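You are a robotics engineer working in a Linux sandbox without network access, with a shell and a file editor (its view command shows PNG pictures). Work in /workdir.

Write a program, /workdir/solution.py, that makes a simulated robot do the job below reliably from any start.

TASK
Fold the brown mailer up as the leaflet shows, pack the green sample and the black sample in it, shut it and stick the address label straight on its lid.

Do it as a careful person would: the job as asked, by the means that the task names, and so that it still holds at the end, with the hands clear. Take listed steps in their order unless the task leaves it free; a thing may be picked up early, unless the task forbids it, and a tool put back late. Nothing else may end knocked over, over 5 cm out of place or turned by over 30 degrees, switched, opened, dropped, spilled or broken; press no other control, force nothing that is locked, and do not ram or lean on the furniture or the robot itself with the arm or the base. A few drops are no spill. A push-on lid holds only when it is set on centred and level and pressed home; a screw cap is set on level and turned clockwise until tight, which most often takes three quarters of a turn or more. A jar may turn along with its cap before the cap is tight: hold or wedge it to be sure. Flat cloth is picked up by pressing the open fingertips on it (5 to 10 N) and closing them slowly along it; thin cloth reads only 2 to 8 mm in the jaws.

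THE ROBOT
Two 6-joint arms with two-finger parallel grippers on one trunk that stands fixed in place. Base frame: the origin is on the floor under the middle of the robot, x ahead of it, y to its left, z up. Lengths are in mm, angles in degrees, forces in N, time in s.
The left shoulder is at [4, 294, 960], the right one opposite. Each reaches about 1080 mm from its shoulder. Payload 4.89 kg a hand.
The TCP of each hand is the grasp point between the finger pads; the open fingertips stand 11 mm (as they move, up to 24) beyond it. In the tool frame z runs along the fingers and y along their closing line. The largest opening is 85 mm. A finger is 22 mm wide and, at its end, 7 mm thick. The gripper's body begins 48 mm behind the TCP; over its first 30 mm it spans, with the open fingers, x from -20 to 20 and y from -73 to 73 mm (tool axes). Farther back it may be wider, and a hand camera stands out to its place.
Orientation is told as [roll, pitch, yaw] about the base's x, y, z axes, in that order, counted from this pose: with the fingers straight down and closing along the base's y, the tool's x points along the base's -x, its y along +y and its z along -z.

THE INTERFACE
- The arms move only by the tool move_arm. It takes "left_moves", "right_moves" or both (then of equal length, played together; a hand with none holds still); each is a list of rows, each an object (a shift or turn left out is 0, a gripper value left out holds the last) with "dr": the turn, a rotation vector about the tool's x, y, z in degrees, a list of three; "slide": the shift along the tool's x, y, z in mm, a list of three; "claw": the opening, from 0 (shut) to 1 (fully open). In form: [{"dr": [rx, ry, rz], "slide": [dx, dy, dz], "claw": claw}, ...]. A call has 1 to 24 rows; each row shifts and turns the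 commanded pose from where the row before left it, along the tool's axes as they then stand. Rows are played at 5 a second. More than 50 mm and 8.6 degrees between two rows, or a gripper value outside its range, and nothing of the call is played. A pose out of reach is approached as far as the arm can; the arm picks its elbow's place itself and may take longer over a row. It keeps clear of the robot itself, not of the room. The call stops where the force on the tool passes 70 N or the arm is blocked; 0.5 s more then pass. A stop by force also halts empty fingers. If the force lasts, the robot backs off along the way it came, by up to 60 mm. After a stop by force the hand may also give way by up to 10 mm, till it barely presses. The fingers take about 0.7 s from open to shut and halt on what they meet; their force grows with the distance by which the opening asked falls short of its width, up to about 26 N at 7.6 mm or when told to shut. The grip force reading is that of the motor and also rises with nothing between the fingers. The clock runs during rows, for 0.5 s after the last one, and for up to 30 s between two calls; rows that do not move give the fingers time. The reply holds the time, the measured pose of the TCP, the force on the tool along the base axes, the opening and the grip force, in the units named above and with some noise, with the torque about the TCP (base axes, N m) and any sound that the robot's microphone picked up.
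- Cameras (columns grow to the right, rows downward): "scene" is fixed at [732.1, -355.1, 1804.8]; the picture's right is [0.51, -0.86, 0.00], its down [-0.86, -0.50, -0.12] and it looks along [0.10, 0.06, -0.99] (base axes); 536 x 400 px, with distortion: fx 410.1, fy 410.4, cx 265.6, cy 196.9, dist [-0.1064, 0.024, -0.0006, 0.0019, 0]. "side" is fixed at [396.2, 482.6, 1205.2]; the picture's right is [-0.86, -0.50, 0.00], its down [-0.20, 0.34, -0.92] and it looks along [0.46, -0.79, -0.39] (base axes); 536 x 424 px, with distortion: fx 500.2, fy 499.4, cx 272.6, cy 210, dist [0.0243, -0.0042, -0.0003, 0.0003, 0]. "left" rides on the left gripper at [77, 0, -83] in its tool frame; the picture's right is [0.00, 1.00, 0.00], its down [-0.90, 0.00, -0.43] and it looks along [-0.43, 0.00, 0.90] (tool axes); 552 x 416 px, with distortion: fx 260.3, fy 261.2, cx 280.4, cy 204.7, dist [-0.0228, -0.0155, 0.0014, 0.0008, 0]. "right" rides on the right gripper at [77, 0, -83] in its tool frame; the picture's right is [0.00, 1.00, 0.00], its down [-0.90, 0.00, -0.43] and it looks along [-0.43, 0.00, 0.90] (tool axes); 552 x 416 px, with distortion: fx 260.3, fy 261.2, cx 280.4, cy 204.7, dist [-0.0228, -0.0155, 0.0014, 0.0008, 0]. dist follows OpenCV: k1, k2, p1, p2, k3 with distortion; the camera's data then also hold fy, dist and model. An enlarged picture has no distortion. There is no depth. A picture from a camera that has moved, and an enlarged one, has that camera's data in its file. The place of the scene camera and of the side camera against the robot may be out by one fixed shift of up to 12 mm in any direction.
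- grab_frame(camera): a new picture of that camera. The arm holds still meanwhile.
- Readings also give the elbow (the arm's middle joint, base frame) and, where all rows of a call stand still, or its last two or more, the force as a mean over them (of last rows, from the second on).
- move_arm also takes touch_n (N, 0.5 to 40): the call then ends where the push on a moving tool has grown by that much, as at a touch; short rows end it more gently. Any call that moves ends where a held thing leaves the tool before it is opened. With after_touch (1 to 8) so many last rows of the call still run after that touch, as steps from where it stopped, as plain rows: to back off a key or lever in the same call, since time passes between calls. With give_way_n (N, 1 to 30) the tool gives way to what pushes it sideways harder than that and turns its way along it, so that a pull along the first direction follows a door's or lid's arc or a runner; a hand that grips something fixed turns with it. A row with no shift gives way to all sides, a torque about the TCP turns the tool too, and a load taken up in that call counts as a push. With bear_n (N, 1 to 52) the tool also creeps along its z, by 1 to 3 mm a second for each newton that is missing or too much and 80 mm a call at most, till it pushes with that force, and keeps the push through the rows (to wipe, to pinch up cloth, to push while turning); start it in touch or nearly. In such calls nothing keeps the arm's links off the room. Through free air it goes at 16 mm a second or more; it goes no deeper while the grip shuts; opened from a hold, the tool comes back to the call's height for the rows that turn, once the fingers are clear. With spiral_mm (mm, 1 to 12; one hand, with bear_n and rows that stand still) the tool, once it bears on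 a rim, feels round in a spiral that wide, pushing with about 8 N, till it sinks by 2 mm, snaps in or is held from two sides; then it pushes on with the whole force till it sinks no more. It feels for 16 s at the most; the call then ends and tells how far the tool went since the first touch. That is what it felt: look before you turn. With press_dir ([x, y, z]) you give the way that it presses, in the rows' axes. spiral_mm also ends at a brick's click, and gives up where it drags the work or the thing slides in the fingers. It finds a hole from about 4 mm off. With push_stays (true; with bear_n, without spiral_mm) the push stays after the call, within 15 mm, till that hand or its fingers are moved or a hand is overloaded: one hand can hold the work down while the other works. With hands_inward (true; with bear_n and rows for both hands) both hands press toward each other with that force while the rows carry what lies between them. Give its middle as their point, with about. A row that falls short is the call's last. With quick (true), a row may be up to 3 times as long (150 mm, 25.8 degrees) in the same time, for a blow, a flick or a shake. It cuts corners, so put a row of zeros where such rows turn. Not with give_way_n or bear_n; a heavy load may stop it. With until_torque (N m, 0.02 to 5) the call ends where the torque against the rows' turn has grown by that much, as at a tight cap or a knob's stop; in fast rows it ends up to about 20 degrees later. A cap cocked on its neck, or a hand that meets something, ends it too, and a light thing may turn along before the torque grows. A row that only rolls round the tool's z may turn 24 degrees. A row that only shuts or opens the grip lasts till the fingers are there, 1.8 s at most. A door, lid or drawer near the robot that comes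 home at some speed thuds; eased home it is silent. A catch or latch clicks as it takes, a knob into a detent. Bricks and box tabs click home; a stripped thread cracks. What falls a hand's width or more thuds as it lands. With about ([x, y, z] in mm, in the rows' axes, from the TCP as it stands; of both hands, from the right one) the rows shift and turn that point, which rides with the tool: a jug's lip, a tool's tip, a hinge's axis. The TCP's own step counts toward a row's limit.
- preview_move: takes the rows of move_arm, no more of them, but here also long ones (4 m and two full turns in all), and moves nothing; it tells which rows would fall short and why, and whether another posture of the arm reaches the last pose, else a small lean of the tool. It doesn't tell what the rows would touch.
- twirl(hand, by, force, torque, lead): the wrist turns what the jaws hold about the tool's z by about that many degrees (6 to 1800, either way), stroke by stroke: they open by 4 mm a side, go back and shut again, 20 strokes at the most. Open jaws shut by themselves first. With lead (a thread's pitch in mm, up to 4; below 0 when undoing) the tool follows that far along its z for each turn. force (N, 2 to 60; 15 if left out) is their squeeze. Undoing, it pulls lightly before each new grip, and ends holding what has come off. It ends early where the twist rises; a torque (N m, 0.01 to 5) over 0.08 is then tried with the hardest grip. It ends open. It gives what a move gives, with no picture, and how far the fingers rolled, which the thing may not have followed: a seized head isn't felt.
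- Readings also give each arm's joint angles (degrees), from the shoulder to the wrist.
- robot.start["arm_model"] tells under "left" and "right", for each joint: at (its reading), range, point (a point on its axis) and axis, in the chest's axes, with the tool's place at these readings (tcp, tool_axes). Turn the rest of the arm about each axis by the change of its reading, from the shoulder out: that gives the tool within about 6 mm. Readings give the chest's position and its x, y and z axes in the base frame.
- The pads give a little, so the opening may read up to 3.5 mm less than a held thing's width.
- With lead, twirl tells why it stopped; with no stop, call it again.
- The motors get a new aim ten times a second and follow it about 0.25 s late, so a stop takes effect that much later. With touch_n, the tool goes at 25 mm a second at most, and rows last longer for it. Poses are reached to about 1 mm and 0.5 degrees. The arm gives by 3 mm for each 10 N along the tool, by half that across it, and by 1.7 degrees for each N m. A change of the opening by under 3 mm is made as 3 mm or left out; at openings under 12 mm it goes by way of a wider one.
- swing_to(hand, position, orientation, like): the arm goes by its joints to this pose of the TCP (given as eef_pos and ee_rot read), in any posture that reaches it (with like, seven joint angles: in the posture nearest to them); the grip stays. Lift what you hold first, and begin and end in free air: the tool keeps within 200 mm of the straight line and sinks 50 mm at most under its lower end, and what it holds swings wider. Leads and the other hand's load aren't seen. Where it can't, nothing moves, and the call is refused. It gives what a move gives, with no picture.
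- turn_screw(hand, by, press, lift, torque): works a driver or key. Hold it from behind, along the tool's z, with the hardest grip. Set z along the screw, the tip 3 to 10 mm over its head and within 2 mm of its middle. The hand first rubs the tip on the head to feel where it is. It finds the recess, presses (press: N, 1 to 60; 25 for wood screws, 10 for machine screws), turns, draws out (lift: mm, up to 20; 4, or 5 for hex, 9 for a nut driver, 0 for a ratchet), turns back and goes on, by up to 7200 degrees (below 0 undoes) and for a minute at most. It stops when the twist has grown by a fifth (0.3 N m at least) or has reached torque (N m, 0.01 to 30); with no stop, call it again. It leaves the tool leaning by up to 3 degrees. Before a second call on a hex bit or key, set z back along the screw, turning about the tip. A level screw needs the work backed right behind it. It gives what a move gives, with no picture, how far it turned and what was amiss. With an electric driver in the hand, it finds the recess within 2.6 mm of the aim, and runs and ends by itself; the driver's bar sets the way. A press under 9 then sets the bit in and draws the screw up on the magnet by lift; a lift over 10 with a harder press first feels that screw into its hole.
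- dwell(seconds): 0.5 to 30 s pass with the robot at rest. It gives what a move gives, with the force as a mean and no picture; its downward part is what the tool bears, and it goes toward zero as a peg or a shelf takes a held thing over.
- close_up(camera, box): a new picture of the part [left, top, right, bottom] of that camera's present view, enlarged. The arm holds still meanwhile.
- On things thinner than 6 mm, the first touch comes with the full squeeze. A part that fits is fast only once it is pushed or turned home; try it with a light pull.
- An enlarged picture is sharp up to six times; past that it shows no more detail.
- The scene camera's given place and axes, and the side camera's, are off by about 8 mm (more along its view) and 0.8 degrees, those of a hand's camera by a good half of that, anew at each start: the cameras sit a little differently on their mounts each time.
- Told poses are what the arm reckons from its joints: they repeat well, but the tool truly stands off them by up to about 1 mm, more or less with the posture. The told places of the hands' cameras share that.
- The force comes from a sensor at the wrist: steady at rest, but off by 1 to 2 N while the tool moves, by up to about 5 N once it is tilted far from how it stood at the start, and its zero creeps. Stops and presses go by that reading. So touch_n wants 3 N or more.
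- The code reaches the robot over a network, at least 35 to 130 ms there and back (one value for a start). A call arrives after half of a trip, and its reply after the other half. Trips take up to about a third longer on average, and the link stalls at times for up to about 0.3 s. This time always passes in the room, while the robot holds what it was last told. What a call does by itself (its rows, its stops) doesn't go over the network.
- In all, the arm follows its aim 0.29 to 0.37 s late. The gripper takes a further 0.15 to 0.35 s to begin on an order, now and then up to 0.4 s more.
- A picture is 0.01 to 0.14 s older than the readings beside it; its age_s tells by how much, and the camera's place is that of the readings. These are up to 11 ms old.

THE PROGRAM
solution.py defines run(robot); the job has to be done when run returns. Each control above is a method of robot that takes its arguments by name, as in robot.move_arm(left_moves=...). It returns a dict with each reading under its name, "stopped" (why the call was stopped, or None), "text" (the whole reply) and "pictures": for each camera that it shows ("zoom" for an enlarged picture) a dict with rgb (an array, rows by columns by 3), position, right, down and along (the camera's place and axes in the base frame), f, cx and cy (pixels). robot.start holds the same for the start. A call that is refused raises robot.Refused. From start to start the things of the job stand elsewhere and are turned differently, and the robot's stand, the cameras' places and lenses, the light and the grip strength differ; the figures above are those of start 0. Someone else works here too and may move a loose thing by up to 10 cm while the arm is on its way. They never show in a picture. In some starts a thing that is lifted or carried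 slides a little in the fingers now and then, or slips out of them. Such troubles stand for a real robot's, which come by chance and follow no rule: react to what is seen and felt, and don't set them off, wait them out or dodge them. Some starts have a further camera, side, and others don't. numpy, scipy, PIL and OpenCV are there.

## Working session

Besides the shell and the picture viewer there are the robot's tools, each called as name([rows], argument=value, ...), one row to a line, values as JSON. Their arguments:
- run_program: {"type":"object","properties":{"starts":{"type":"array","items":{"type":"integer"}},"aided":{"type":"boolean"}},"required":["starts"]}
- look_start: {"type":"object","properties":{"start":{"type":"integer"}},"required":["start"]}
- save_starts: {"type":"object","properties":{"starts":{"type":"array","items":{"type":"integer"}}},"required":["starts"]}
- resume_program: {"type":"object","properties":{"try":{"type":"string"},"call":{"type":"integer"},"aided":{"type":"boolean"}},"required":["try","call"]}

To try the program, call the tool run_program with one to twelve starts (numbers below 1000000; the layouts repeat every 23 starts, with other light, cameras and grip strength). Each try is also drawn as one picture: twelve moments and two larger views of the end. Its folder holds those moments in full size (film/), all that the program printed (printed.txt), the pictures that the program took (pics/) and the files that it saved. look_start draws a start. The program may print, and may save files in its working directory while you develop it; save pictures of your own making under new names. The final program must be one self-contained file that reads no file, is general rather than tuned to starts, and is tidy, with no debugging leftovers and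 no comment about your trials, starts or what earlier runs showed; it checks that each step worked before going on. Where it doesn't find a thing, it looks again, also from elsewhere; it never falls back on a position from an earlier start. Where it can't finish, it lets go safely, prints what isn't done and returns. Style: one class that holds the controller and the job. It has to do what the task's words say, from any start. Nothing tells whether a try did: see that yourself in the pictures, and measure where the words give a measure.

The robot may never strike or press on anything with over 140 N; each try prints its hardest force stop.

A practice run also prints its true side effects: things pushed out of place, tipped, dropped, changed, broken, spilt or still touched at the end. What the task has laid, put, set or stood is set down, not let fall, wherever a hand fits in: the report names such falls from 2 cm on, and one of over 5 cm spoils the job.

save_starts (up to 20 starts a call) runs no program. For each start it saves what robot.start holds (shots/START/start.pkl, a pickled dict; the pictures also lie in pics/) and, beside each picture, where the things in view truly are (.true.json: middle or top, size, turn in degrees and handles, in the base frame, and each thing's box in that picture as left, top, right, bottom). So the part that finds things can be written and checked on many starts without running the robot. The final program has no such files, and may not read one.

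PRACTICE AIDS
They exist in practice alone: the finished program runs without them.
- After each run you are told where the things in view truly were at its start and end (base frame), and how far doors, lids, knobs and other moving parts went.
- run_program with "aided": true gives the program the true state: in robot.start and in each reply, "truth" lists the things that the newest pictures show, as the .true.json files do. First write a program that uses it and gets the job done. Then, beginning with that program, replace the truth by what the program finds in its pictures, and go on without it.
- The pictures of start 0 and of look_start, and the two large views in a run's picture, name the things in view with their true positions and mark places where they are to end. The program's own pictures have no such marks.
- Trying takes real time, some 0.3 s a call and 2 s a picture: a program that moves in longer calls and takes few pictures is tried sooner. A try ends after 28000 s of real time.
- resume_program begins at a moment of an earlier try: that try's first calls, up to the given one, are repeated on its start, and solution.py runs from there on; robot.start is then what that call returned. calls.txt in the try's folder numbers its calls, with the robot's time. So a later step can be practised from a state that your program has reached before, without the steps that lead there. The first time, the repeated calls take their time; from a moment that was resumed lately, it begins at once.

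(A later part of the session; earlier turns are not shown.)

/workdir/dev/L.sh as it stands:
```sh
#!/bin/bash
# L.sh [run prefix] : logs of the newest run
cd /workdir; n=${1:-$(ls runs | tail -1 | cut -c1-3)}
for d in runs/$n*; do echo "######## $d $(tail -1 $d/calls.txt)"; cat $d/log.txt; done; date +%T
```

```bash
cd /workdir; dev/L.sh | cut -c1-200
```

```text
######## runs/041_start26 73 99.2 s move_arm
== #0 t0 find the blank
  #12 calibrate err(-1.2 -1.0 0.0) m0.97 table 730.0 edge 594
== #12 t13 make room
Moving the green sample aside: the green sample has been moved
  #32 pick left green sample at 677 -80 tilt 0 err(-0.8 1.2 0.5) gap 53.8
    #34 text: stopped in row 7 (left hand): the force on the tool changed by as much as was asked; the commanded pose now lies on the row's line, as far along as the tool got
Moving the black sample aside: the black sample has been moved
Moving the black sample aside: the black sample has been moved
Moving the black sample aside: the black sample has been moved
Moving the black sample aside: the black sample has been moved
Moving the black sample aside: the black sample has been moved
== #73 t99 lay the blank out
== #73 t99 back wall
== #73 t99 front wall
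Giving up: Moving the black sample aside failed. Not done: make room, lay the blank out, back wall, front wall.
######## runs/041_start27 305 442.8 s close_up
== #0 t0 find the blank
  #12 calibrate err(0.2 0.1 0.3) m0.91 table 730.0 edge 643
== #12 t13 make room
  #23 pick left green sample at 835 80 tilt 0 err(-1.0 -3.3 0.6) gap 54.4
    #25 text: stopped in row 7 (left hand): the force on the tool changed by as much as was asked; the commanded pose now lies on the row's line, as far along as the tool got
  #38 pick left black sample at 777 -133 tilt 12 err(-7.1 3.6 0.3) gap 54.0
    #40 text: stopped in row 7 (left hand): the force on the tool changed by as much as was asked; the commanded pose now lies on the row's line, as far along as the tool got
== #43 t56 lay the blank out
  #47 t59 locate d187 y-401 yaw80.3 err(0.3 -0.1 0.3) m0.94 FW=-0 BW=0/-0
    #53 text: stopped in row 5 (right hand): the force on the tool changed by as much as was asked; the commanded pose now lies on the row's line, as far along as the tool got
Moving the mailer: the blank didn't follow the fingers
  #70 t89 locate d166 y-362 yaw82.7 err(0.1 0.1 0.7) m0.92 FW=-0 BW=0/-0
    #76 text: stopped in row 5 (right hand): the force on the tool changed by as much as was asked; the commanded pose now lies on the row's line, as far along as the tool got
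  #91 t120 locate d69 y-148 yaw89.4 err(-1.9 0.8 0.4) m0.91 FW=-1 BW=-1
  #108 calibrate err(-0.7 -0.1 0.2) m0.92 table 729.8 edge 647
== #108 t142 back wall
  #128 t183 locate d68 y-149 yaw88.7 err(-0.2 -0.0 -0.3) m0.97 FW=-1 BW=83
== #128 t183 front wall
  #132 confirm FAILED m0.58 err(-36.2 -52.0 -0.3)
Moving the mailer: the mailer has been moved
  #138 t194 locate d104 y-97 yaw89.2 err(-0.5 0.2 0.2) m0.97 FW=-0 BW=82/84
  #142 confirm FAILED m0.86 err(-1.5 -18.8 4.2)
Moving the mailer: the mailer has been moved
  #148 t206 locate d105 y-78 yaw85.0 err(0.2 0.2 -0.0) m0.95 FW=-0 BW=82/84
  #152 confirm FAILED m0.25 err(-38.8 -52.8 -2.0)
Moving the mailer: the mailer has been moved
  #158 t218 locate d144 y-25 yaw87.1 err(-0.4 1.2 0.1) m0.96 FW=0 BW=82/84
    #159 text: right hand out of reach, approached as far as the arm can: row 17 (row 17: joint 3 at its end (1 is at the shoulder); short by 27.0 mm and 4.0 degrees)
Moving the mailer: a pose was out of reach
    #160 text: right hand out of reach, approached as far as the arm can: row 2 (row 2: joint 3 at its end (1 is at the shoulder); short by 23.0 mm and 0.0 degrees)
Drawing the right hand back: a pose was out of reach
  #164 t228 locate d147 y-5 yaw83.5 err(0.1 1.2 -0.5) m0.96 FW=0 BW=76/76
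    #165 text: right hand out of reach, approached as far as the arm can: row 17 (row 17: joint 3 at its end (1 is at the shoulder); short by 11.0 mm and 2.0 degrees)
Moving the mailer: a pose was out of reach
    #166 text: right hand out of reach, approached as far as the arm can: row 2 (row 2: joint 3 at its end (1 is at the shoulder); short by 22.0 mm and 0.0 degrees)
Drawing the right hand back: a pose was out of reach
  #170 t238 locate d147 y3 yaw79.7 err(-0.1 0.9 -0.3) m0.95 FW=0 BW=76/76
Folding the front wall: Moving the mailer failed
  #173 t238 locate d147 y3 yaw79.6 err(-0.1 0.9 -0.4) m0.95 FW=0 BW=76/76
    #174 text: right hand out of reach, approached as far as the arm can: row 17 (row 17: joint 3 at its end (1 is at the shoulder); short by 21.0 mm and 3.0 degrees)
Moving the mailer: a pose was out of reach
    #175 text: right hand out of reach, approached as far as the arm can: row 2 (row 2: joint 3 at its end (1 is at the shoulder); short by 22.0 mm and 0.0 degrees)
Drawing the right hand back: a pose was out of reach
  #179 t249 locate d147 y3 yaw79.4 err(-0.3 1.1 -0.6) m0.95 FW=0 BW=77/77
    #180 text: right hand out of reach, approached as far as the arm can: row 17 (row 17: joint 3 at its end (1 is at the shoulder); short by 21.0 mm and 3.0 degrees)
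Moving the mailer: a pose was out of reach
    #181 text: right hand out of reach, approached as far as the arm can: row 2 (row 2: joint 3 at its end (1 is at the shoulder); short by 22.0 mm and 0.0 degrees)
Drawing the right hand back: a pose was out of reach
  #185 t259 locate d147 y3 yaw79.6 err(-0.2 0.7 -0.4) m0.95 FW=0 BW=77/78
    #186 text: right hand out of reach, approached as far as the arm can: row 17 (row 17: joint 3 at its end (1 is at the shoulder); short by 21.0 mm and 3.0 degrees)
Moving the mailer: a pose was out of reach
    #187 text: right hand out of reach, approached as far as the arm can: row 2 (row 2: joint 3 at its end (1 is at the shoulder); short by 22.0 mm and 0.0 degrees)
Drawing the right hand back: a pose was out of reach
  #191 t269 locate d147 y3 yaw79.6 err(-0.2 0.7 -0.4) m0.95 FW=-0 BW=77/78
    #192 text: right hand out of reach, approached as far as the arm can: row 17 (row 17: joint 3 at its end (1 is at the shoulder); short by 21.0 mm and 3.0 degrees)
Moving the mailer: a pose was out of reach
    #193 text: right hand out of reach, approached as far as the arm can: row 2 (row 2: joint 3 at its end (1 is at the shoulder); short by 22.0 mm and 0.0 degrees)
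Drawing the right hand back: a pose was out of reach
  #197 t280 locate d147 y3 yaw79.6 err(-0.2 0.6 -0.4) m0.95 FW=0 BW=77/78
    #198 text: right hand out of reach, approached as far as the arm can: row 17 (row 17: joint 3 at its end (1 is at the shoulder); short by 21.0 mm and 3.0 degrees)
Moving the mailer: a pose was out of reach
    #199 text: right hand out of reach, approached as far as the arm can: row 2 (row 2: joint 3 at its end (1 is at the shoulder); short by 22.0 mm and 0.0 degrees)
Drawing the right hand back: a pose was out of reach
  #203 t290 locate d147 y3 yaw79.6 err(-0.2 0.6 -0.4) m0.95 FW=0 BW=77/78
Folding the front wall: Moving the mailer failed
  #206 t290 locate d147 y3 yaw79.6 err(-0.3 0.7 -0.4) m0.95 FW=1 BW=77/78
    #207 text: right hand out of reach, approached as far as the arm can: row 17 (row 17: joint 3 at its end (1 is at the shoulder); short by 21.0 mm and 3.0 degrees)
Moving the mailer: a pose was out of reach
    #208 text: right hand out of reach, approached as far as the arm can: row 2 (row 2: joint 3 at its end (1 is at the shoulder); short by 22.0 mm and 0.0 degrees)
Drawing the right hand back: a pose was out of reach
  #212 t300 locate d147 y3 yaw79.6 err(-0.2 0.6 -0.4) m0.95 FW=0 BW=77/78
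    #213 text: right hand out of reach, approached as far as the arm can: row 17 (row 17: joint 3 at its end (1 is at the shoulder); short by 21.0 mm and 3.0 degrees)
Moving the mailer: a pose was out of reach
    #214 text: right hand out of reach, approached as far as the arm can: row 2 (row 2: joint 3 at its end (1 is at the shoulder); short by 22.0 mm and 0.0 degrees)
Drawing the right hand back: a pose was out of reach
  #218 t310 locate d147 y3 yaw79.6 err(-0.2 0.7 -0.4) m0.95 FW=0 BW=77/78
    #219 text: right hand out of reach, approached as far as the arm can: row 17 (row 17: joint 3 at its end (1 is at the shoulder); short by 21.0 mm and 3.0 degrees)
Moving the mailer: a pose was out of reach
    #220 text: right hand out of reach, approached as far as the arm can: row 2 (row 2: joint 3 at its end (1 is at the shoulder); short by 22.0 mm and 0.0 degrees)
Drawing the right hand back: a pose was out of reach
  #224 t320 locate d147 y3 yaw79.6 err(-0.2 0.6 -0.4) m0.95 FW=0 BW=77/78
    #225 text: right hand out of reach, approached as far as the arm can: row 17 (row 17: joint 3 at its end (1 is at the shoulder); short by 21.0 mm and 3.0 degrees)
Moving the mailer: a pose was out of reach
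    #226 text: right hand out of reach, approached as far as the arm can: row 2 (row 2: joint 3 at its end (1 is at the shoulder); short by 22.0 mm and 0.0 degrees)
Drawing the right hand back: a pose was out of reach
  #230 t330 locate d147 y3 yaw79.6 err(-0.2 0.7 -0.4) m0.95 FW=0 BW=77/78
    #231 text: right hand out of reach, approached as far as the arm can: row 17 (row 17: joint 3 at its end (1 is at the shoulder); short by 21.0 mm and 3.0 degrees)
Moving the mailer: a pose was out of reach
    #232 text: right hand out of reach, approached as far as the arm can: row 2 (row 2: joint 3 at its end (1 is at the shoulder); short by 22.0 mm and 0.0 degrees)
Drawing the right hand back: a pose was out of reach
  #236 t340 locate d147 y3 yaw79.6 err(-0.2 0.6 -0.4) m0.95 FW=0 BW=77/78
Folding the front wall: Moving the mailer failed
  #239 t340 locate d147 y3 yaw79.6 err(-0.2 0.7 -0.4) m0.95 FW=1 BW=77/78
    #240 text: right hand out of reach, approached as far as the arm can: row 17 (row 17: joint 3 at its end (1 is at the shoulder); short by 21.0 mm and 3.0 degrees)
Moving the mailer: a pose was out of reach
    #241 text: right hand out of reach, approached as far as the arm can: row 2 (row 2: joint 3 at its end (1 is at the shoulder); short by 22.0 mm and 0.0 degrees)
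Drawing the right hand back: a pose was out of reach
  #245 t350 locate d147 y3 yaw79.6 err(-0.2 0.7 -0.4) m0.95 FW=0 BW=77/78
    #246 text: right hand out of reach, approached as far as the arm can: row 17 (row 17: joint 3 at its end (1 is at the shoulder); short by 21.0 mm and 3.0 degrees)
Moving the mailer: a pose was out of reach
    #247 text: right hand out of reach, approached as far as the arm can: row 2 (row 2: joint 3 at its end (1 is at the shoulder); short by 22.0 mm and 0.0 degrees)
Drawing the right hand back: a pose was out of reach
  #251 t360 locate d147 y3 yaw79.6 err(-0.2 0.7 -0.4) m0.95 FW=-0 BW=77/78
    #252 text: right hand out of reach, approached as far as the arm can: row 17 (row 17: joint 3 at its end (1 is at the shoulder); short by 21.0 mm and 3.0 degrees)
Moving the mailer: a pose was out of reach
    #253 text: right hand out of reach, approached as far as the arm can: row 2 (row 2: joint 3 at its end (1 is at the shoulder); short by 22.0 mm and 0.0 degrees)
Drawing the right hand back: a pose was out of reach
  #257 t370 locate d147 y2 yaw79.9 err(-0.1 1.0 -0.1) m0.95 FW=0 BW=77/78
    #258 text: right hand out of reach, approached as far as the arm can: row 17 (row 17: joint 3 at its end (1 is at the shoulder); short by 20.0 mm and 3.0 degrees)
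Moving the mailer: a pose was out of reach
    #259 text: right hand out of reach, approached as far as the arm can: row 2 (row 2: joint 3 at its end (1 is at the shoulder); short by 22.0 mm and 0.0 degrees)
Drawing the right hand back: a pose was out of reach
  #263 t381 locate d147 y2 yaw79.9 err(-0.0 0.9 -0.1) m0.95 FW=1 BW=77/78
    #264 text: right hand out of reach, approached as far as the arm can: row 17 (row 17: joint 3 at its end (1 is at the shoulder); short by 20.0 mm and 3.0 degrees)
Moving the mailer: a pose was out of reach
    #265 text: right hand out of reach, approached as far as the arm can: row 2 (row 2: joint 3 at its end (1 is at the shoulder); short by 22.0 mm and 0.0 degrees)
Drawing the right hand back: a pose was out of reach
  #269 t391 locate d147 y2 yaw79.9 err(-0.0 0.9 -0.1) m0.96 FW=1 BW=77/78
Folding the front wall: Moving the mailer failed
  #272 t391 locate d147 y2 yaw79.9 err(-0.2 0.9 -0.1) m0.95 FW=1 BW=77/78
    #273 text: right hand out of reach, approached as far as the arm can: row 17 (row 17: joint 3 at its end (1 is at the shoulder); short by 21.0 mm and 3.0 degrees)
Moving the mailer: a pose was out of reach
    #274 text: right hand out of reach, approached as far as the arm can: row 2 (row 2: joint 3 at its end (1 is at the shoulder); short by 22.0 mm and 0.0 degrees)
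Drawing the right hand back: a pose was out of reach
  #278 t402 locate d147 y2 yaw79.9 err(-0.0 0.9 -0.1) m0.95 FW=1 BW=77/78
    #279 text: right hand out of reach, approached as far as the arm can: row 17 (row 17: joint 3 at its end (1 is at the shoulder); short by 20.0 mm and 3.0 degrees)
Moving the mailer: a pose was out of reach
    #280 text: right hand out of reach, approached as far as the arm can: row 2 (row 2: joint 3 at its end (1 is at the shoulder); short by 22.0 mm and 0.0 degrees)
Drawing the right hand back: a pose was out of reach
  #284 t412 locate d147 y3 yaw79.3 err(0.6 1.3 0.3) m0.94 FW=0 BW=77/77
    #285 text: right hand out of reach, approached as far as the arm can: row 17 (row 17: joint 3 at its end (1 is at the shoulder); short by 23.0 mm and 3.0 degrees)
Moving the mailer: a pose was out of reach
    #286 text: right hand out of reach, approached as far as the arm can: row 2 (row 2: joint 3 at its end (1 is at the shoulder); short by 22.0 mm and 0.0 degrees)
Drawing the right hand back: a pose was out of reach
  #290 t422 locate d147 y3 yaw79.4 err(-0.4 1.0 0.4) m0.95 FW=0 BW=77/78
    #291 text: right hand out of reach, approached as far as the arm can: row 17 (row 17: joint 3 at its end (1 is at the shoulder); short by 21.0 mm and 3.0 degrees)
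Moving the mailer: a pose was out of reach
    #292 text: right hand out of reach, approached as far as the arm can: row 2 (row 2: joint 3 at its end (1 is at the shoulder); short by 22.0 mm and 0.0 degrees)
Drawing the right hand back: a pose was out of reach
  #296 t432 locate d147 y3 yaw79.4 err(-0.4 1.0 0.4) m0.95 FW=0 BW=77/78
    #297 text: right hand out of reach, approached as far as the arm can: row 17 (row 17: joint 3 at its end (1 is at the shoulder); short by 21.0 mm and 3.0 degrees)
Moving the mailer: a pose was out of reach
    #298 text: right hand out of reach, approached as far as the arm can: row 2 (row 2: joint 3 at its end (1 is at the shoulder); short by 22.0 mm and 0.0 degrees)
Drawing the right hand back: a pose was out of reach
  #302 t442 locate d147 y3 yaw79.4 err(-0.4 1.1 0.4) m0.95 FW=0 BW=77/78
Folding the front wall: Moving the mailer failed
  #305 t442 locate d147 y3 yaw79.4 err(-0.4 1.1 0.4) m0.95 FW=0 BW=77/78
Giving up: Folding the front wall failed. Not done: front wall.
######## runs/041_start29 213 310.5 s close_up
== #0 t0 find the blank
  #12 calibrate err(1.2 1.0 0.4) m0.95 table 730.0 edge 599
== #12 t13 make room
  #23 pick left black sample at 804 7 tilt 0 err(0.6 -1.3 -0.1) gap 54.0
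    #25 text: stopped in row 7 (left hand): the force on the tool changed by as much as was asked; the commanded pose now lies on the row's line, as far along as the tool got
< truncated lines 172-250 >
...houlder); short by 5.0 mm and 1.0 degrees)
Moving the mailer: a pose was out of reach
    #214 text: right hand out of reach, approached as far as the arm can: row 2 (row 2: joint 3 at its end (1 is at the shoulder); short by 23.0 mm and 0.0 degrees)
Drawing the right hand back: a pose was out of reach
  #218 t295 locate d168 y-2 yaw84.5 err(1.8 -0.1 -0.5) m0.96 FW=-0 BW=76/76
    #219 text: right hand out of reach, approached as far as the arm can: row 17 (row 17: joint 3 at its end (1 is at the shoulder); short by 28.0 mm and 4.0 degrees)
Moving the mailer: a pose was out of reach
    #220 text: right hand out of reach, approached as far as the arm can: row 2 (row 2: joint 3 at its end (1 is at the shoulder); short by 23.0 mm and 0.0 degrees)
Drawing the right hand back: a pose was out of reach
  #224 t306 locate d148 y-30 yaw104.1 err(1.2 -0.6 -0.9) m0.95 FW=0 BW=77/75 L=-8/-1
    #225 text: heard: thud
  #228 confirm FAILED m0.08 err(-7.8 -145.6 -6.9)
Moving the mailer: the mailer has been moved
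  #236 t318 locate d189 y129 yaw98.5 err(2.7 0.2 -0.5) m0.95 FW=0 BW=83/85
    #237 text: right hand out of reach, approached as far as the arm can: row 18 (row 18: joint 3 at its end (1 is at the shoulder); short by 17.0 mm and 2.0 degrees)
Moving the mailer: a pose was out of reach
    #238 text: right hand out of reach, approached as far as the arm can: row 2 (row 2: joint 3 at its end (1 is at the shoulder); short by 22.0 mm and 0.0 degrees)
Drawing the right hand back: a pose was out of reach
  #242 t330 locate d186 y144 yaw94.3 err(2.7 -0.4 -0.7) m0.94 FW=0 BW=79/76 L=-7/-0
    #243 text: right hand out of reach, approached as far as the arm can: row 18 (row 18: joint 3 at its end (1 is at the shoulder); short by 31.0 mm and 4.0 degrees)
Moving the mailer: a pose was out of reach
    #244 text: right hand out of reach, approached as far as the arm can: row 2 (row 2: joint 3 at its end (1 is at the shoulder); short by 12.0 mm and 0.0 degrees)
Drawing the right hand back: a pose was out of reach
  #250 t341 locate d254 y264 yaw68.5 err(4.9 3.2 -0.5) m0.81 FW=2 BW=81/84
Folding the front wall: Moving the mailer failed
  #253 t341 locate d253 y264 yaw68.6 err(4.4 2.7 -0.4) m0.80 FW=6 BW=82/84 LOW=6/-0
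    #254 text: right hand out of reach, approached as far as the arm can: row 18 (row 18: joint 3 at its end (1 is at the shoulder); short by 34.0 mm and 3.0 degrees)
Moving the mailer: a pose was out of reach
    #255 text: right hand out of reach, approached as far as the arm can: row 5 (row 5: joint 3 at its end (1 is at the shoulder); short by 22.0 mm and 0.0 degrees)
Drawing the right hand back: a pose was out of reach
  #259 t354 locate d252 y267 yaw67.5 err(5.3 2.7 -0.5) m0.81 FW=2 BW=81/84 LOW=6/-0
    #260 text: right hand out of reach, approached as far as the arm can: row 18 (row 18: joint 3 at its end (1 is at the shoulder); short by 35.0 mm and 3.0 degrees)
Moving the mailer: a pose was out of reach
    #261 text: right hand out of reach, approached as far as the arm can: row 5 (row 5: joint 3 at its end (1 is at the shoulder); short by 11.0 mm and 0.0 degrees)
Drawing the right hand back: a pose was out of reach
  #265 t366 locate d252 y267 yaw67.5 err(5.4 2.8 -0.5) m0.81 FW=2 BW=81/84
    #266 text: right hand out of reach, approached as far as the arm can: row 18 (row 18: joint 3 at its end (1 is at the shoulder); short by 35.0 mm and 3.0 degrees)
Moving the mailer: a pose was out of reach
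    #267 text: right hand out of reach, approached as far as the arm can: row 5 (row 5: joint 3 at its end (1 is at the shoulder); short by 11.0 mm and 0.0 degrees)
Drawing the right hand back: a pose was out of reach
  #271 t377 locate d252 y267 yaw67.5 err(5.4 3.1 -0.5) m0.80 FW=3 BW=81/84
    #272 text: right hand out of reach, approached as far as the arm can: row 18 (row 18: joint 3 at its end (1 is at the shoulder); short by 35.0 mm and 3.0 degrees)
Moving the mailer: a pose was out of reach
    #273 text: right hand out of reach, approached as far as the arm can: row 5 (row 5: joint 3 at its end (1 is at the shoulder); short by 11.0 mm and 0.0 degrees)
Drawing the right hand back: a pose was out of reach
  #277 t389 locate d253 y267 yaw67.5 err(5.5 2.9 -0.5) m0.80 FW=2 BW=81/84 LOW=6/-0
    #278 text: right hand out of reach, approached as far as the arm can: row 18 (row 18: joint 3 at its end (1 is at the shoulder); short by 36.0 mm and 3.0 degrees)
Moving the mailer: a pose was out of reach
    #279 text: right hand out of reach, approached as far as the arm can: row 5 (row 5: joint 3 at its end (1 is at the shoulder); short by 11.0 mm and 0.0 degrees)
Drawing the right hand back: a pose was out of reach
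  #283 t400 locate d252 y267 yaw67.6 err(5.1 3.1 -0.4) m0.81 FW=2 BW=81/84
Folding the front wall: Moving the mailer failed
  #286 t400 locate d252 y266 yaw67.6 err(4.7 2.2 -0.4) m0.83 FW=8 BW=81/84
    #287 text: right hand out of reach, approached as far as the arm can: row 18 (row 18: joint 3 at its end (1 is at the shoulder); short by 35.0 mm and 3.0 degrees)
Moving the mailer: a pose was out of reach
    #288 text: right hand out of reach, approached as far as the arm can: row 5 (row 5: joint 3 at its end (1 is at the shoulder); short by 11.0 mm and 0.0 degrees)
Drawing the right hand back: a pose was out of reach
  #292 t412 locate d252 y266 yaw67.4 err(5.1 2.3 -0.6) m0.81 FW=1 BW=81/84
    #293 text: right hand out of reach, approached as far as the arm can: row 18 (row 18: joint 3 at its end (1 is at the shoulder); short by 35.0 mm and 3.0 degrees)
Moving the mailer: a pose was out of reach
    #294 text: right hand out of reach, approached as far as the arm can: row 5 (row 5: joint 3 at its end (1 is at the shoulder); short by 11.0 mm and 0.0 degrees)
Drawing the right hand back: a pose was out of reach
  #298 t423 locate d252 y265 yaw67.4 err(4.6 1.3 -0.6) m0.81 FW=-0 BW=81/84 LOW=6/-0
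    #299 text: right hand out of reach, approached as far as the arm can: row 18 (row 18: joint 3 at its end (1 is at the shoulder); short by 34.0 mm and 3.0 degrees)
Moving the mailer: a pose was out of reach
    #300 text: right hand out of reach, approached as far as the arm can: row 5 (row 5: joint 3 at its end (1 is at the shoulder); short by 11.0 mm and 0.0 degrees)
Drawing the right hand back: a pose was out of reach
  #304 t435 locate d252 y267 yaw67.5 err(5.3 2.7 -0.5) m0.81 FW=2 BW=81/84 LOW=6/-0
    #305 text: right hand out of reach, approached as far as the arm can: row 18 (row 18: joint 3 at its end (1 is at the shoulder); short by 35.0 mm and 3.0 degrees)
Moving the mailer: a pose was out of reach
    #306 text: right hand out of reach, approached as far as the arm can: row 5 (row 5: joint 3 at its end (1 is at the shoulder); short by 11.0 mm and 0.0 degrees)
Drawing the right hand back: a pose was out of reach
  #310 t446 locate d252 y267 yaw67.5 err(5.2 2.9 -0.5) m0.82 FW=1 BW=81/84
    #311 text: right hand out of reach, approached as far as the arm can: row 18 (row 18: joint 3 at its end (1 is at the shoulder); short by 35.0 mm and 3.0 degrees)
Moving the mailer: a pose was out of reach
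    #312 text: right hand out of reach, approached as far as the arm can: row 5 (row 5: joint 3 at its end (1 is at the shoulder); short by 11.0 mm and 0.0 degrees)
Drawing the right hand back: a pose was out of reach
  #316 t458 locate d252 y267 yaw67.5 err(5.4 2.9 -0.5) m0.81 FW=2 BW=81/84
Folding the front wall: Moving the mailer failed
  #319 t458 locate d252 y266 yaw67.5 err(4.8 1.6 -0.5) m0.82 FW=9 BW=81/84 LOW=6/-0
Giving up: Folding the front wall failed. Not done: front wall.
######## runs/041_start44 470 597.1 s close_up
== #0 t0 find the blank
  #12 calibrate err(-0.0 0.1 0.2) m0.99 table 730.0 edge 648
== #12 t13 make room
  #23 pick right green sample at 893 -32 tilt 12 err(2.0 0.0 -0.2) gap 54.0
    #25 text: stopped in row 7 (right hand): the force on the tool changed by as much as was asked; the commanded pose now lies on the row's line, as far along as the tool got
  #38 pick right black sample at 960 -128 tilt 35 err(0.7 0.3 0.0) gap 54.0
    #40 text: stopped in row 7 (right hand): the force on the tool changed by as much as was asked; the commanded pose now lies on the row's line, as far along as the tool got
== #43 t60 lay the blank out
  #47 t65 locate d109 y-318 yaw-71.8 err(-0.1 -0.1 0.2) m0.94 FW=1/0 BW=-0/-0
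Moving the mailer: the blank didn't follow the fingers
  #69 t94 locate d59 y-322 yaw-102.1 err(-0.6 -0.4 -0.1) m0.90 FW=-1/-0 BW=-1/-0
Moving the mailer: the blank didn't follow the fingers
  #91 t122 locate d35 y-319 yaw-115.0 err(-0.7 0.3 0.0) m0.93 FW=-0/0 BW=-0/-0
Moving the mailer: the blank didn't follow the fingers
  #113 t150 locate d20 y-313 yaw-122.9 err(-1.2 -0.3 0.1) m0.93 FW=-0/0 BW=0/-0
Moving the mailer: the blank didn't follow the fingers
  #135 t177 locate d8 y-312 yaw-127.2 err(-1.1 0.3 -0.2) m0.93 FW=-1/0 BW=0/-0
Moving the mailer: the blank didn't follow the fingers
  #157 t204 locate d0 y-309 yaw-130.4 err(-0.9 0.6 -0.4) m0.94 FW=-1/0 BW=0/-0
Laying the blank out: Moving the mailer failed
  #160 t204 locate d0 y-309 yaw-130.4 err(-0.9 0.6 -0.4) m0.95 FW=-1/0 BW=0/-0
Moving the mailer: the blank didn't follow the fingers
  #182 t231 locate d-8 y-307 yaw-132.8 err(-0.7 0.5 0.2) m0.94 FW=-0/0 BW=0/-0
Moving the mailer: the blank didn't follow the fingers
  #204 t258 locate d-10 y-304 yaw-134.9 err(-1.2 -0.3 0.1) m0.93 FW=-0/0 BW=-0/-0
Moving the mailer: the blank didn't follow the fingers
  #226 t284 locate d-13 y-302 yaw-136.1 err(-0.5 -0.5 -0.1) m0.93 FW=-0/0 BW=-0/-0
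Moving the mailer: the blank didn't follow the fingers
  #248 t310 locate d-14 y-301 yaw-137.3 err(-1.4 -0.2 -0.3) m0.92 FW=-0/0 BW=-0/-0
Moving the mailer: the blank didn't follow the fingers
  #270 t337 locate d-15 y-300 yaw-138.2 err(-0.5 0.0 -0.2) m0.91 FW=-0/0 BW=-0/-0
Laying the blank out: Moving the mailer failed
  #273 t337 locate d-15 y-300 yaw-138.1 err(-0.4 0.0 -0.1) m0.92 FW=-0/0 BW=-1/-0
Moving the mailer: the blank didn't follow the fingers
  #295 t363 locate d-15 y-299 yaw-138.8 err(-1.5 0.0 0.2) m0.92 FW=-0/0 BW=-1/-0
    #301 text: stopped in row 5 (right hand): the force on the tool changed by as much as was asked; the commanded pose now lies on the row's line, as far along as the tool got
  #316 t393 locate d69 y-150 yaw90.0 err(0.4 1.4 0.0) m0.91 FW=-0 BW=0
  #333 calibrate err(1.0 0.6 0.0) m0.94 table 729.9 edge 649
== #333 t414 back wall
  #354 t458 locate d70 y-151 yaw89.5 err(0.3 0.1 0.5) m0.97 FW=-0 BW=86 LBE=0/-10
== #354 t458 front wall
  #358 confirm FAILED m0.89 err(-5.7 -26.9 4.5)
Moving the mailer: the mailer has been moved
  #364 t469 locate d76 y-124 yaw85.4 err(0.4 -0.5 0.4) m0.97 FW=0 BW=86/86 LBE=0/-10
  #368 confirm FAILED m0.90 err(-5.6 -15.5 1.4)
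Moving the mailer: the mailer has been moved
  #374 t481 locate d82 y-109 yaw84.4 err(0.4 0.4 0.4) m0.96 FW=-0 BW=86/86 LBE=1/-10
  #378 confirm FAILED m0.88 err(-5.6 -14.6 1.4)
Moving the mailer: the mailer has been moved
  #384 t493 locate d89 y-93 yaw83.0 err(0.7 0.5 0.0) m0.96 FW=0 BW=85/86 LBE=-0/-10
  #388 confirm FAILED m0.87 err(-9.3 -22.5 2.0)
Moving the mailer: the mailer has been moved
  #394 t505 locate d99 y-71 yaw81.5 err(0.6 -0.3 0.5) m0.96 FW=0 BW=85/86 LBE=-0/-10
  #398 confirm FAILED m0.85 err(-10.4 -17.3 1.5)
Moving the mailer: the mailer has been moved
  #404 t517 locate d110 y-54 yaw79.7 err(1.1 0.4 -0.3) m0.95 FW=0 BW=85/86 LBE=-1/-10
Folding the front wall: Moving the mailer failed
  #407 t517 locate d110 y-54 yaw79.7 err(1.1 0.3 -0.3) m0.95 FW=0 BW=85/86 LBE=-0/-10
    #408 text: right hand out of reach, approached as far as the arm can: row 16 (row 16: joint 3 at its end (1 is at the shoulder); short by 3.0 mm and 0.0 degrees)
Moving the mailer: a pose was out of reach
    #409 text: right hand out of reach, approached as far as the arm can: row 2 (row 2: joint 3 at its end (1 is at the shoulder); short by 23.0 mm and 0.0 degrees)
Drawing the right hand back: a pose was out of reach
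  #413 t528 locate d118 y-45 yaw80.2 err(1.2 -0.2 0.2) m0.98 FW=0 BW=78/78 RBE=-0/-10 LBE=0/-10
    #414 text: right hand out of reach, approached as far as the arm can: row 16 (row 16: joint 3 at its end (1 is at the shoulder); short by 12.0 mm and 2.0 degrees)
Moving the mailer: a pose was out of reach
    #415 text: right hand out of reach, approached as far as the arm can: row 2 (row 2: joint 3 at its end (1 is at the shoulder); short by 23.0 mm and 0.0 degrees)
Drawing the right hand back: a pose was out of reach
  #419 t538 locate d118 y-46 yaw80.4 err(0.9 -0.4 0.4) m0.97 FW=0 BW=78/78 RBE=-0/-10 LBE=0/-10
    #420 text: right hand out of reach, approached as far as the arm can: row 16 (row 16: joint 3 at its end (1 is at the shoulder); short by 12.0 mm and 2.0 degrees)
Moving the mailer: a pose was out of reach
    #421 text: right hand out of reach, approached as far as the arm can: row 2 (row 2: joint 3 at its end (1 is at the shoulder); short by 23.0 mm and 0.0 degrees)
Drawing the right hand back: a pose was out of reach
  #425 t548 locate d116 y-52 yaw82.6 err(1.0 0.5 -0.4) m0.97 FW=1 BW=78/77 RBE=-0/-10 LBE=0/-10
  #429 confirm FAILED m0.84 err(-4.0 -13.5 3.6)
Moving the mailer: the mailer has been moved
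    #430 text: right hand out of reach, approached as far as the arm can: row 5 (row 5: joint 3 at its end (1 is at the shoulder); short by 22.0 mm and 0.0 degrees)
Drawing the right hand back: a pose was out of reach
  #434 t560 locate d96 y-74 yaw107.6 err(0.7 -0.2 -0.4) m0.95 FW=0 BW=78/77 RBE=-0/-10 LBE=0/-10
  #438 confirm FAILED m0.21 err(-11.3 -92.2 -0.4)
Moving the mailer: the mailer has been moved
  #446 t573 locate d123 y21 yaw106.6 err(2.8 0.9 -0.4) m0.75 FW=10 BW=73/68 L=-0/37 TF=9/21 RBE=0/-7 RLW=10/1 LBE=-0/-7
Folding the front wall: Moving the mailer failed
  #449 t573 locate d123 y21 yaw106.6 err(2.6 0.8 -0.4) m0.77 FW=19 BW=73/68 L=-1/37 TF=9/21 RBE=0/-7 RLW=10/1 LBE=-0/-7
  #453 confirm m0.63 err(2.6 0.8 0.6)
    #455 text: stopped in row 5 (right hand): the force on the tool changed by as much as was asked; the commanded pose now lies on the row's line, as far along as the tool got
    #458 text: right hand out of reach, approached as far as the arm can: row 4 (row 4: joint 3 at its end (1 is at the shoulder); short by 16.0 mm and 5.0 degrees)
Moving the mailer: a pose was out of reach
    #459 text: right hand out of reach, approached as far as the arm can: row 3 (row 3: joint 3 at its end (1 is at the shoulder); short by 11.0 mm and 0.0 degrees)
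Drawing the right hand back: a pose was out of reach
    #460 text: heard: thud
  #465 t594 locate d123 y21 yaw77.0 err(514.6 143.8 13.0) m0.06 FW=19 BW=73
Folding the front wall: the mailer isn't to be made out
  #470 t594 locate d123 y21 yaw77.0 err(514.6 143.8 13.0) m0.08 FW=19 BW=73
Giving up: the mailer isn't to be made out. Not done: front wall.
20:06:14
```

```bash
cd /workdir; ls; ls dev src; wc -l src/*; cat src/a_head.py src/a2_model.py
```

```text
dev
pics
runs
shots
solution.py
src
start0
tmp
dev:
L.sh
base.py
col.py
e1.py
e2.py
geo.py
k1.py
k2.py
k3.py
k4.py
k5.py
kin.py
lay.py
m.py
m_ok1.py
mk.py
off.py
r.py
r_label.py
t1.py
t2.py
t3.py
t4.py
tools.py

src:
a2_model.py
a_head.py
b_motion.py
c_vision.py
d_steps.py
dev.py
x.py
   54 src/a2_model.py
   53 src/a_head.py
  198 src/b_motion.py
  198 src/c_vision.py
  586 src/d_steps.py
   79 src/dev.py
   16 src/x.py
 1184 total
"""Folds a die-cut mailer, packs two samples in it, shuts it and sticks a label on its lid.

Lengths are in mm, angles in degrees and forces in N. The mailer's own frame has its origin
on the table under the middle of its floor, u along the front wall, v toward the lid and z up.
"""
import itertools
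import re

import cv2
import numpy as np
from scipy.spatial.transform import Rotation

X, Y, Z = np.eye(3)
DOWN = np.diag([-1.0, 1.0, -1.0])
HAND = {1: "right", -1: "left"}


def sin(angle):
    return np.sin(np.radians(angle))


def cos(angle):
    return np.cos(np.radians(angle))


def wrap(angle, period=360):
    return (angle + period / 2) % period - period / 2


def unit(vector):
    return np.asarray(vector, float) / np.linalg.norm(vector)


def turn(axis, angle):
    return cv2.Rodrigues(unit(axis) * np.radians(angle))[0]


def aim(fingers, camera_side):
    """Tool axes with the fingers along one vector and the hand camera toward the other."""
    z = unit(fingers)
    x = unit(camera_side - z * (z @ camera_side))
    return np.stack([x, np.cross(z, x), z], 1)


def lean(side, outward, forward=0, camera_side=-Y):
    """Tool axes with the fingers down, the hand leaning out to one side of the mailer and toward its front."""
    return aim(-side * X * np.tan(np.radians(outward)) + Y * np.tan(np.radians(forward)) - Z, camera_side)


def tip_length(opening):
    """How far the fingertips stand beyond the TCP."""
    return np.sqrt(57.5 ** 2 - (opening / 2 - 5.7) ** 2) - 33.4


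def strip(half, near, far):
    return [(-half, near), (half, near), (half, far), (-half, far)]


def die_cut():
    """The blank: for each panel its parent, the point and axis of its hinge, and its outline."""
    tuck = [(68.5, 180.1), (68.5, 216), (64, 227), (55, 233), (45, 234.5)]
    ear = [(79.9, 45), (118, 45), (118, 83.5), (94, 98.7), (79.9, 99)]
    wing = [(72, 104), (91, 108), (108, 120), (122.7, 137), (122.7, 157), (72, 175)]
    panels = {
        "floor": (None, None, None, strip(83.3, -41.5, 41.5)),
        "front wall": ("floor", -41.5 * Y, -X, strip(79.9, -100.7, -41.5)),
        "back wall": ("floor", 41.5 * Y, X, strip(79.9, 41.5, 100.6)),
        "lid": ("back wall", 100.6 * Y, X, strip(73, 100.6, 180.1)),
        "tuck flap": ("lid", 180.1 * Y, X, tuck + [(-u, v) for u, v in tuck[::-1]]),
    }
    for side, name in HAND.items():
        for panel, parent, hinge, outline in (
                ("front ear", "front wall", 79.9, [(u, -v) for u, v in ear]),
                ("back ear", "back wall", 79.9, ear),
                ("lid wing", "lid", 72, wing),
                ("outer wall", "floor", 83.3, [(83.3, -43.2), (142.4, -43.2), (142.4, 43.2), (83.3, 43.2)]),
                ("wall top", name + " outer wall", 142.4, [(142.4, -40), (149.1, -40), (149.1, 40), (142.4, 40)]),
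                ("inner wall", name + " wall top", 149.1, [(149.1, -39.2), (207, -36.2), (207, 36.2), (149.1, 39.2)])):
            panels[f"{name} {panel}"] = (parent, side * hinge * X, -side * Y, [(side * u, v) for u, v in outline])
    return panels


def slab(length, width):
    return {"floor": (None, None, None, strip(length / 2, -width / 2, width / 2))}


def rim(outline):
    """A convex outline's corners; and points along it with the direction there and the way outward."""
    corners = np.c_[np.array(outline, float), np.zeros(len(outline))]
    points = []
    for a, b in zip(corners, np.roll(corners, -1, 0)):
        along = unit(b - a)
        outward = np.cross(along, Z) * np.sign(np.cross(along, Z) @ (a - corners.mean(0)))
        count = int(np.linalg.norm(b - a) / 5)
        points += [(a + (b - a) * (i + 1) / (count + 1), along, outward) for i in range(count)]
    return corners, np.array(points)


SAMPLES = ("green sample", "black sample")
PANELS = {"mailer": die_cut(), "label": slab(85, 40), "feeder": slab(119, 119), **{kind: slab(80, 54) for kind in SAMPLES}}
THICKNESS = {"mailer": 2.9, "label": 0.2, "feeder": 75.0, **{kind: 17.0 for kind in SAMPLES}}
RIMS = {kind: {name: rim(panel[3]) for name, panel in panels.items()} for kind, panels in PANELS.items()}
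HINGES = list(PANELS["mailer"])[1:]
POSE = {"x": 15, "y": 15, "yaw": 5}
FEEDER_HEIGHT = 75.7
WORK_Y = -150
```

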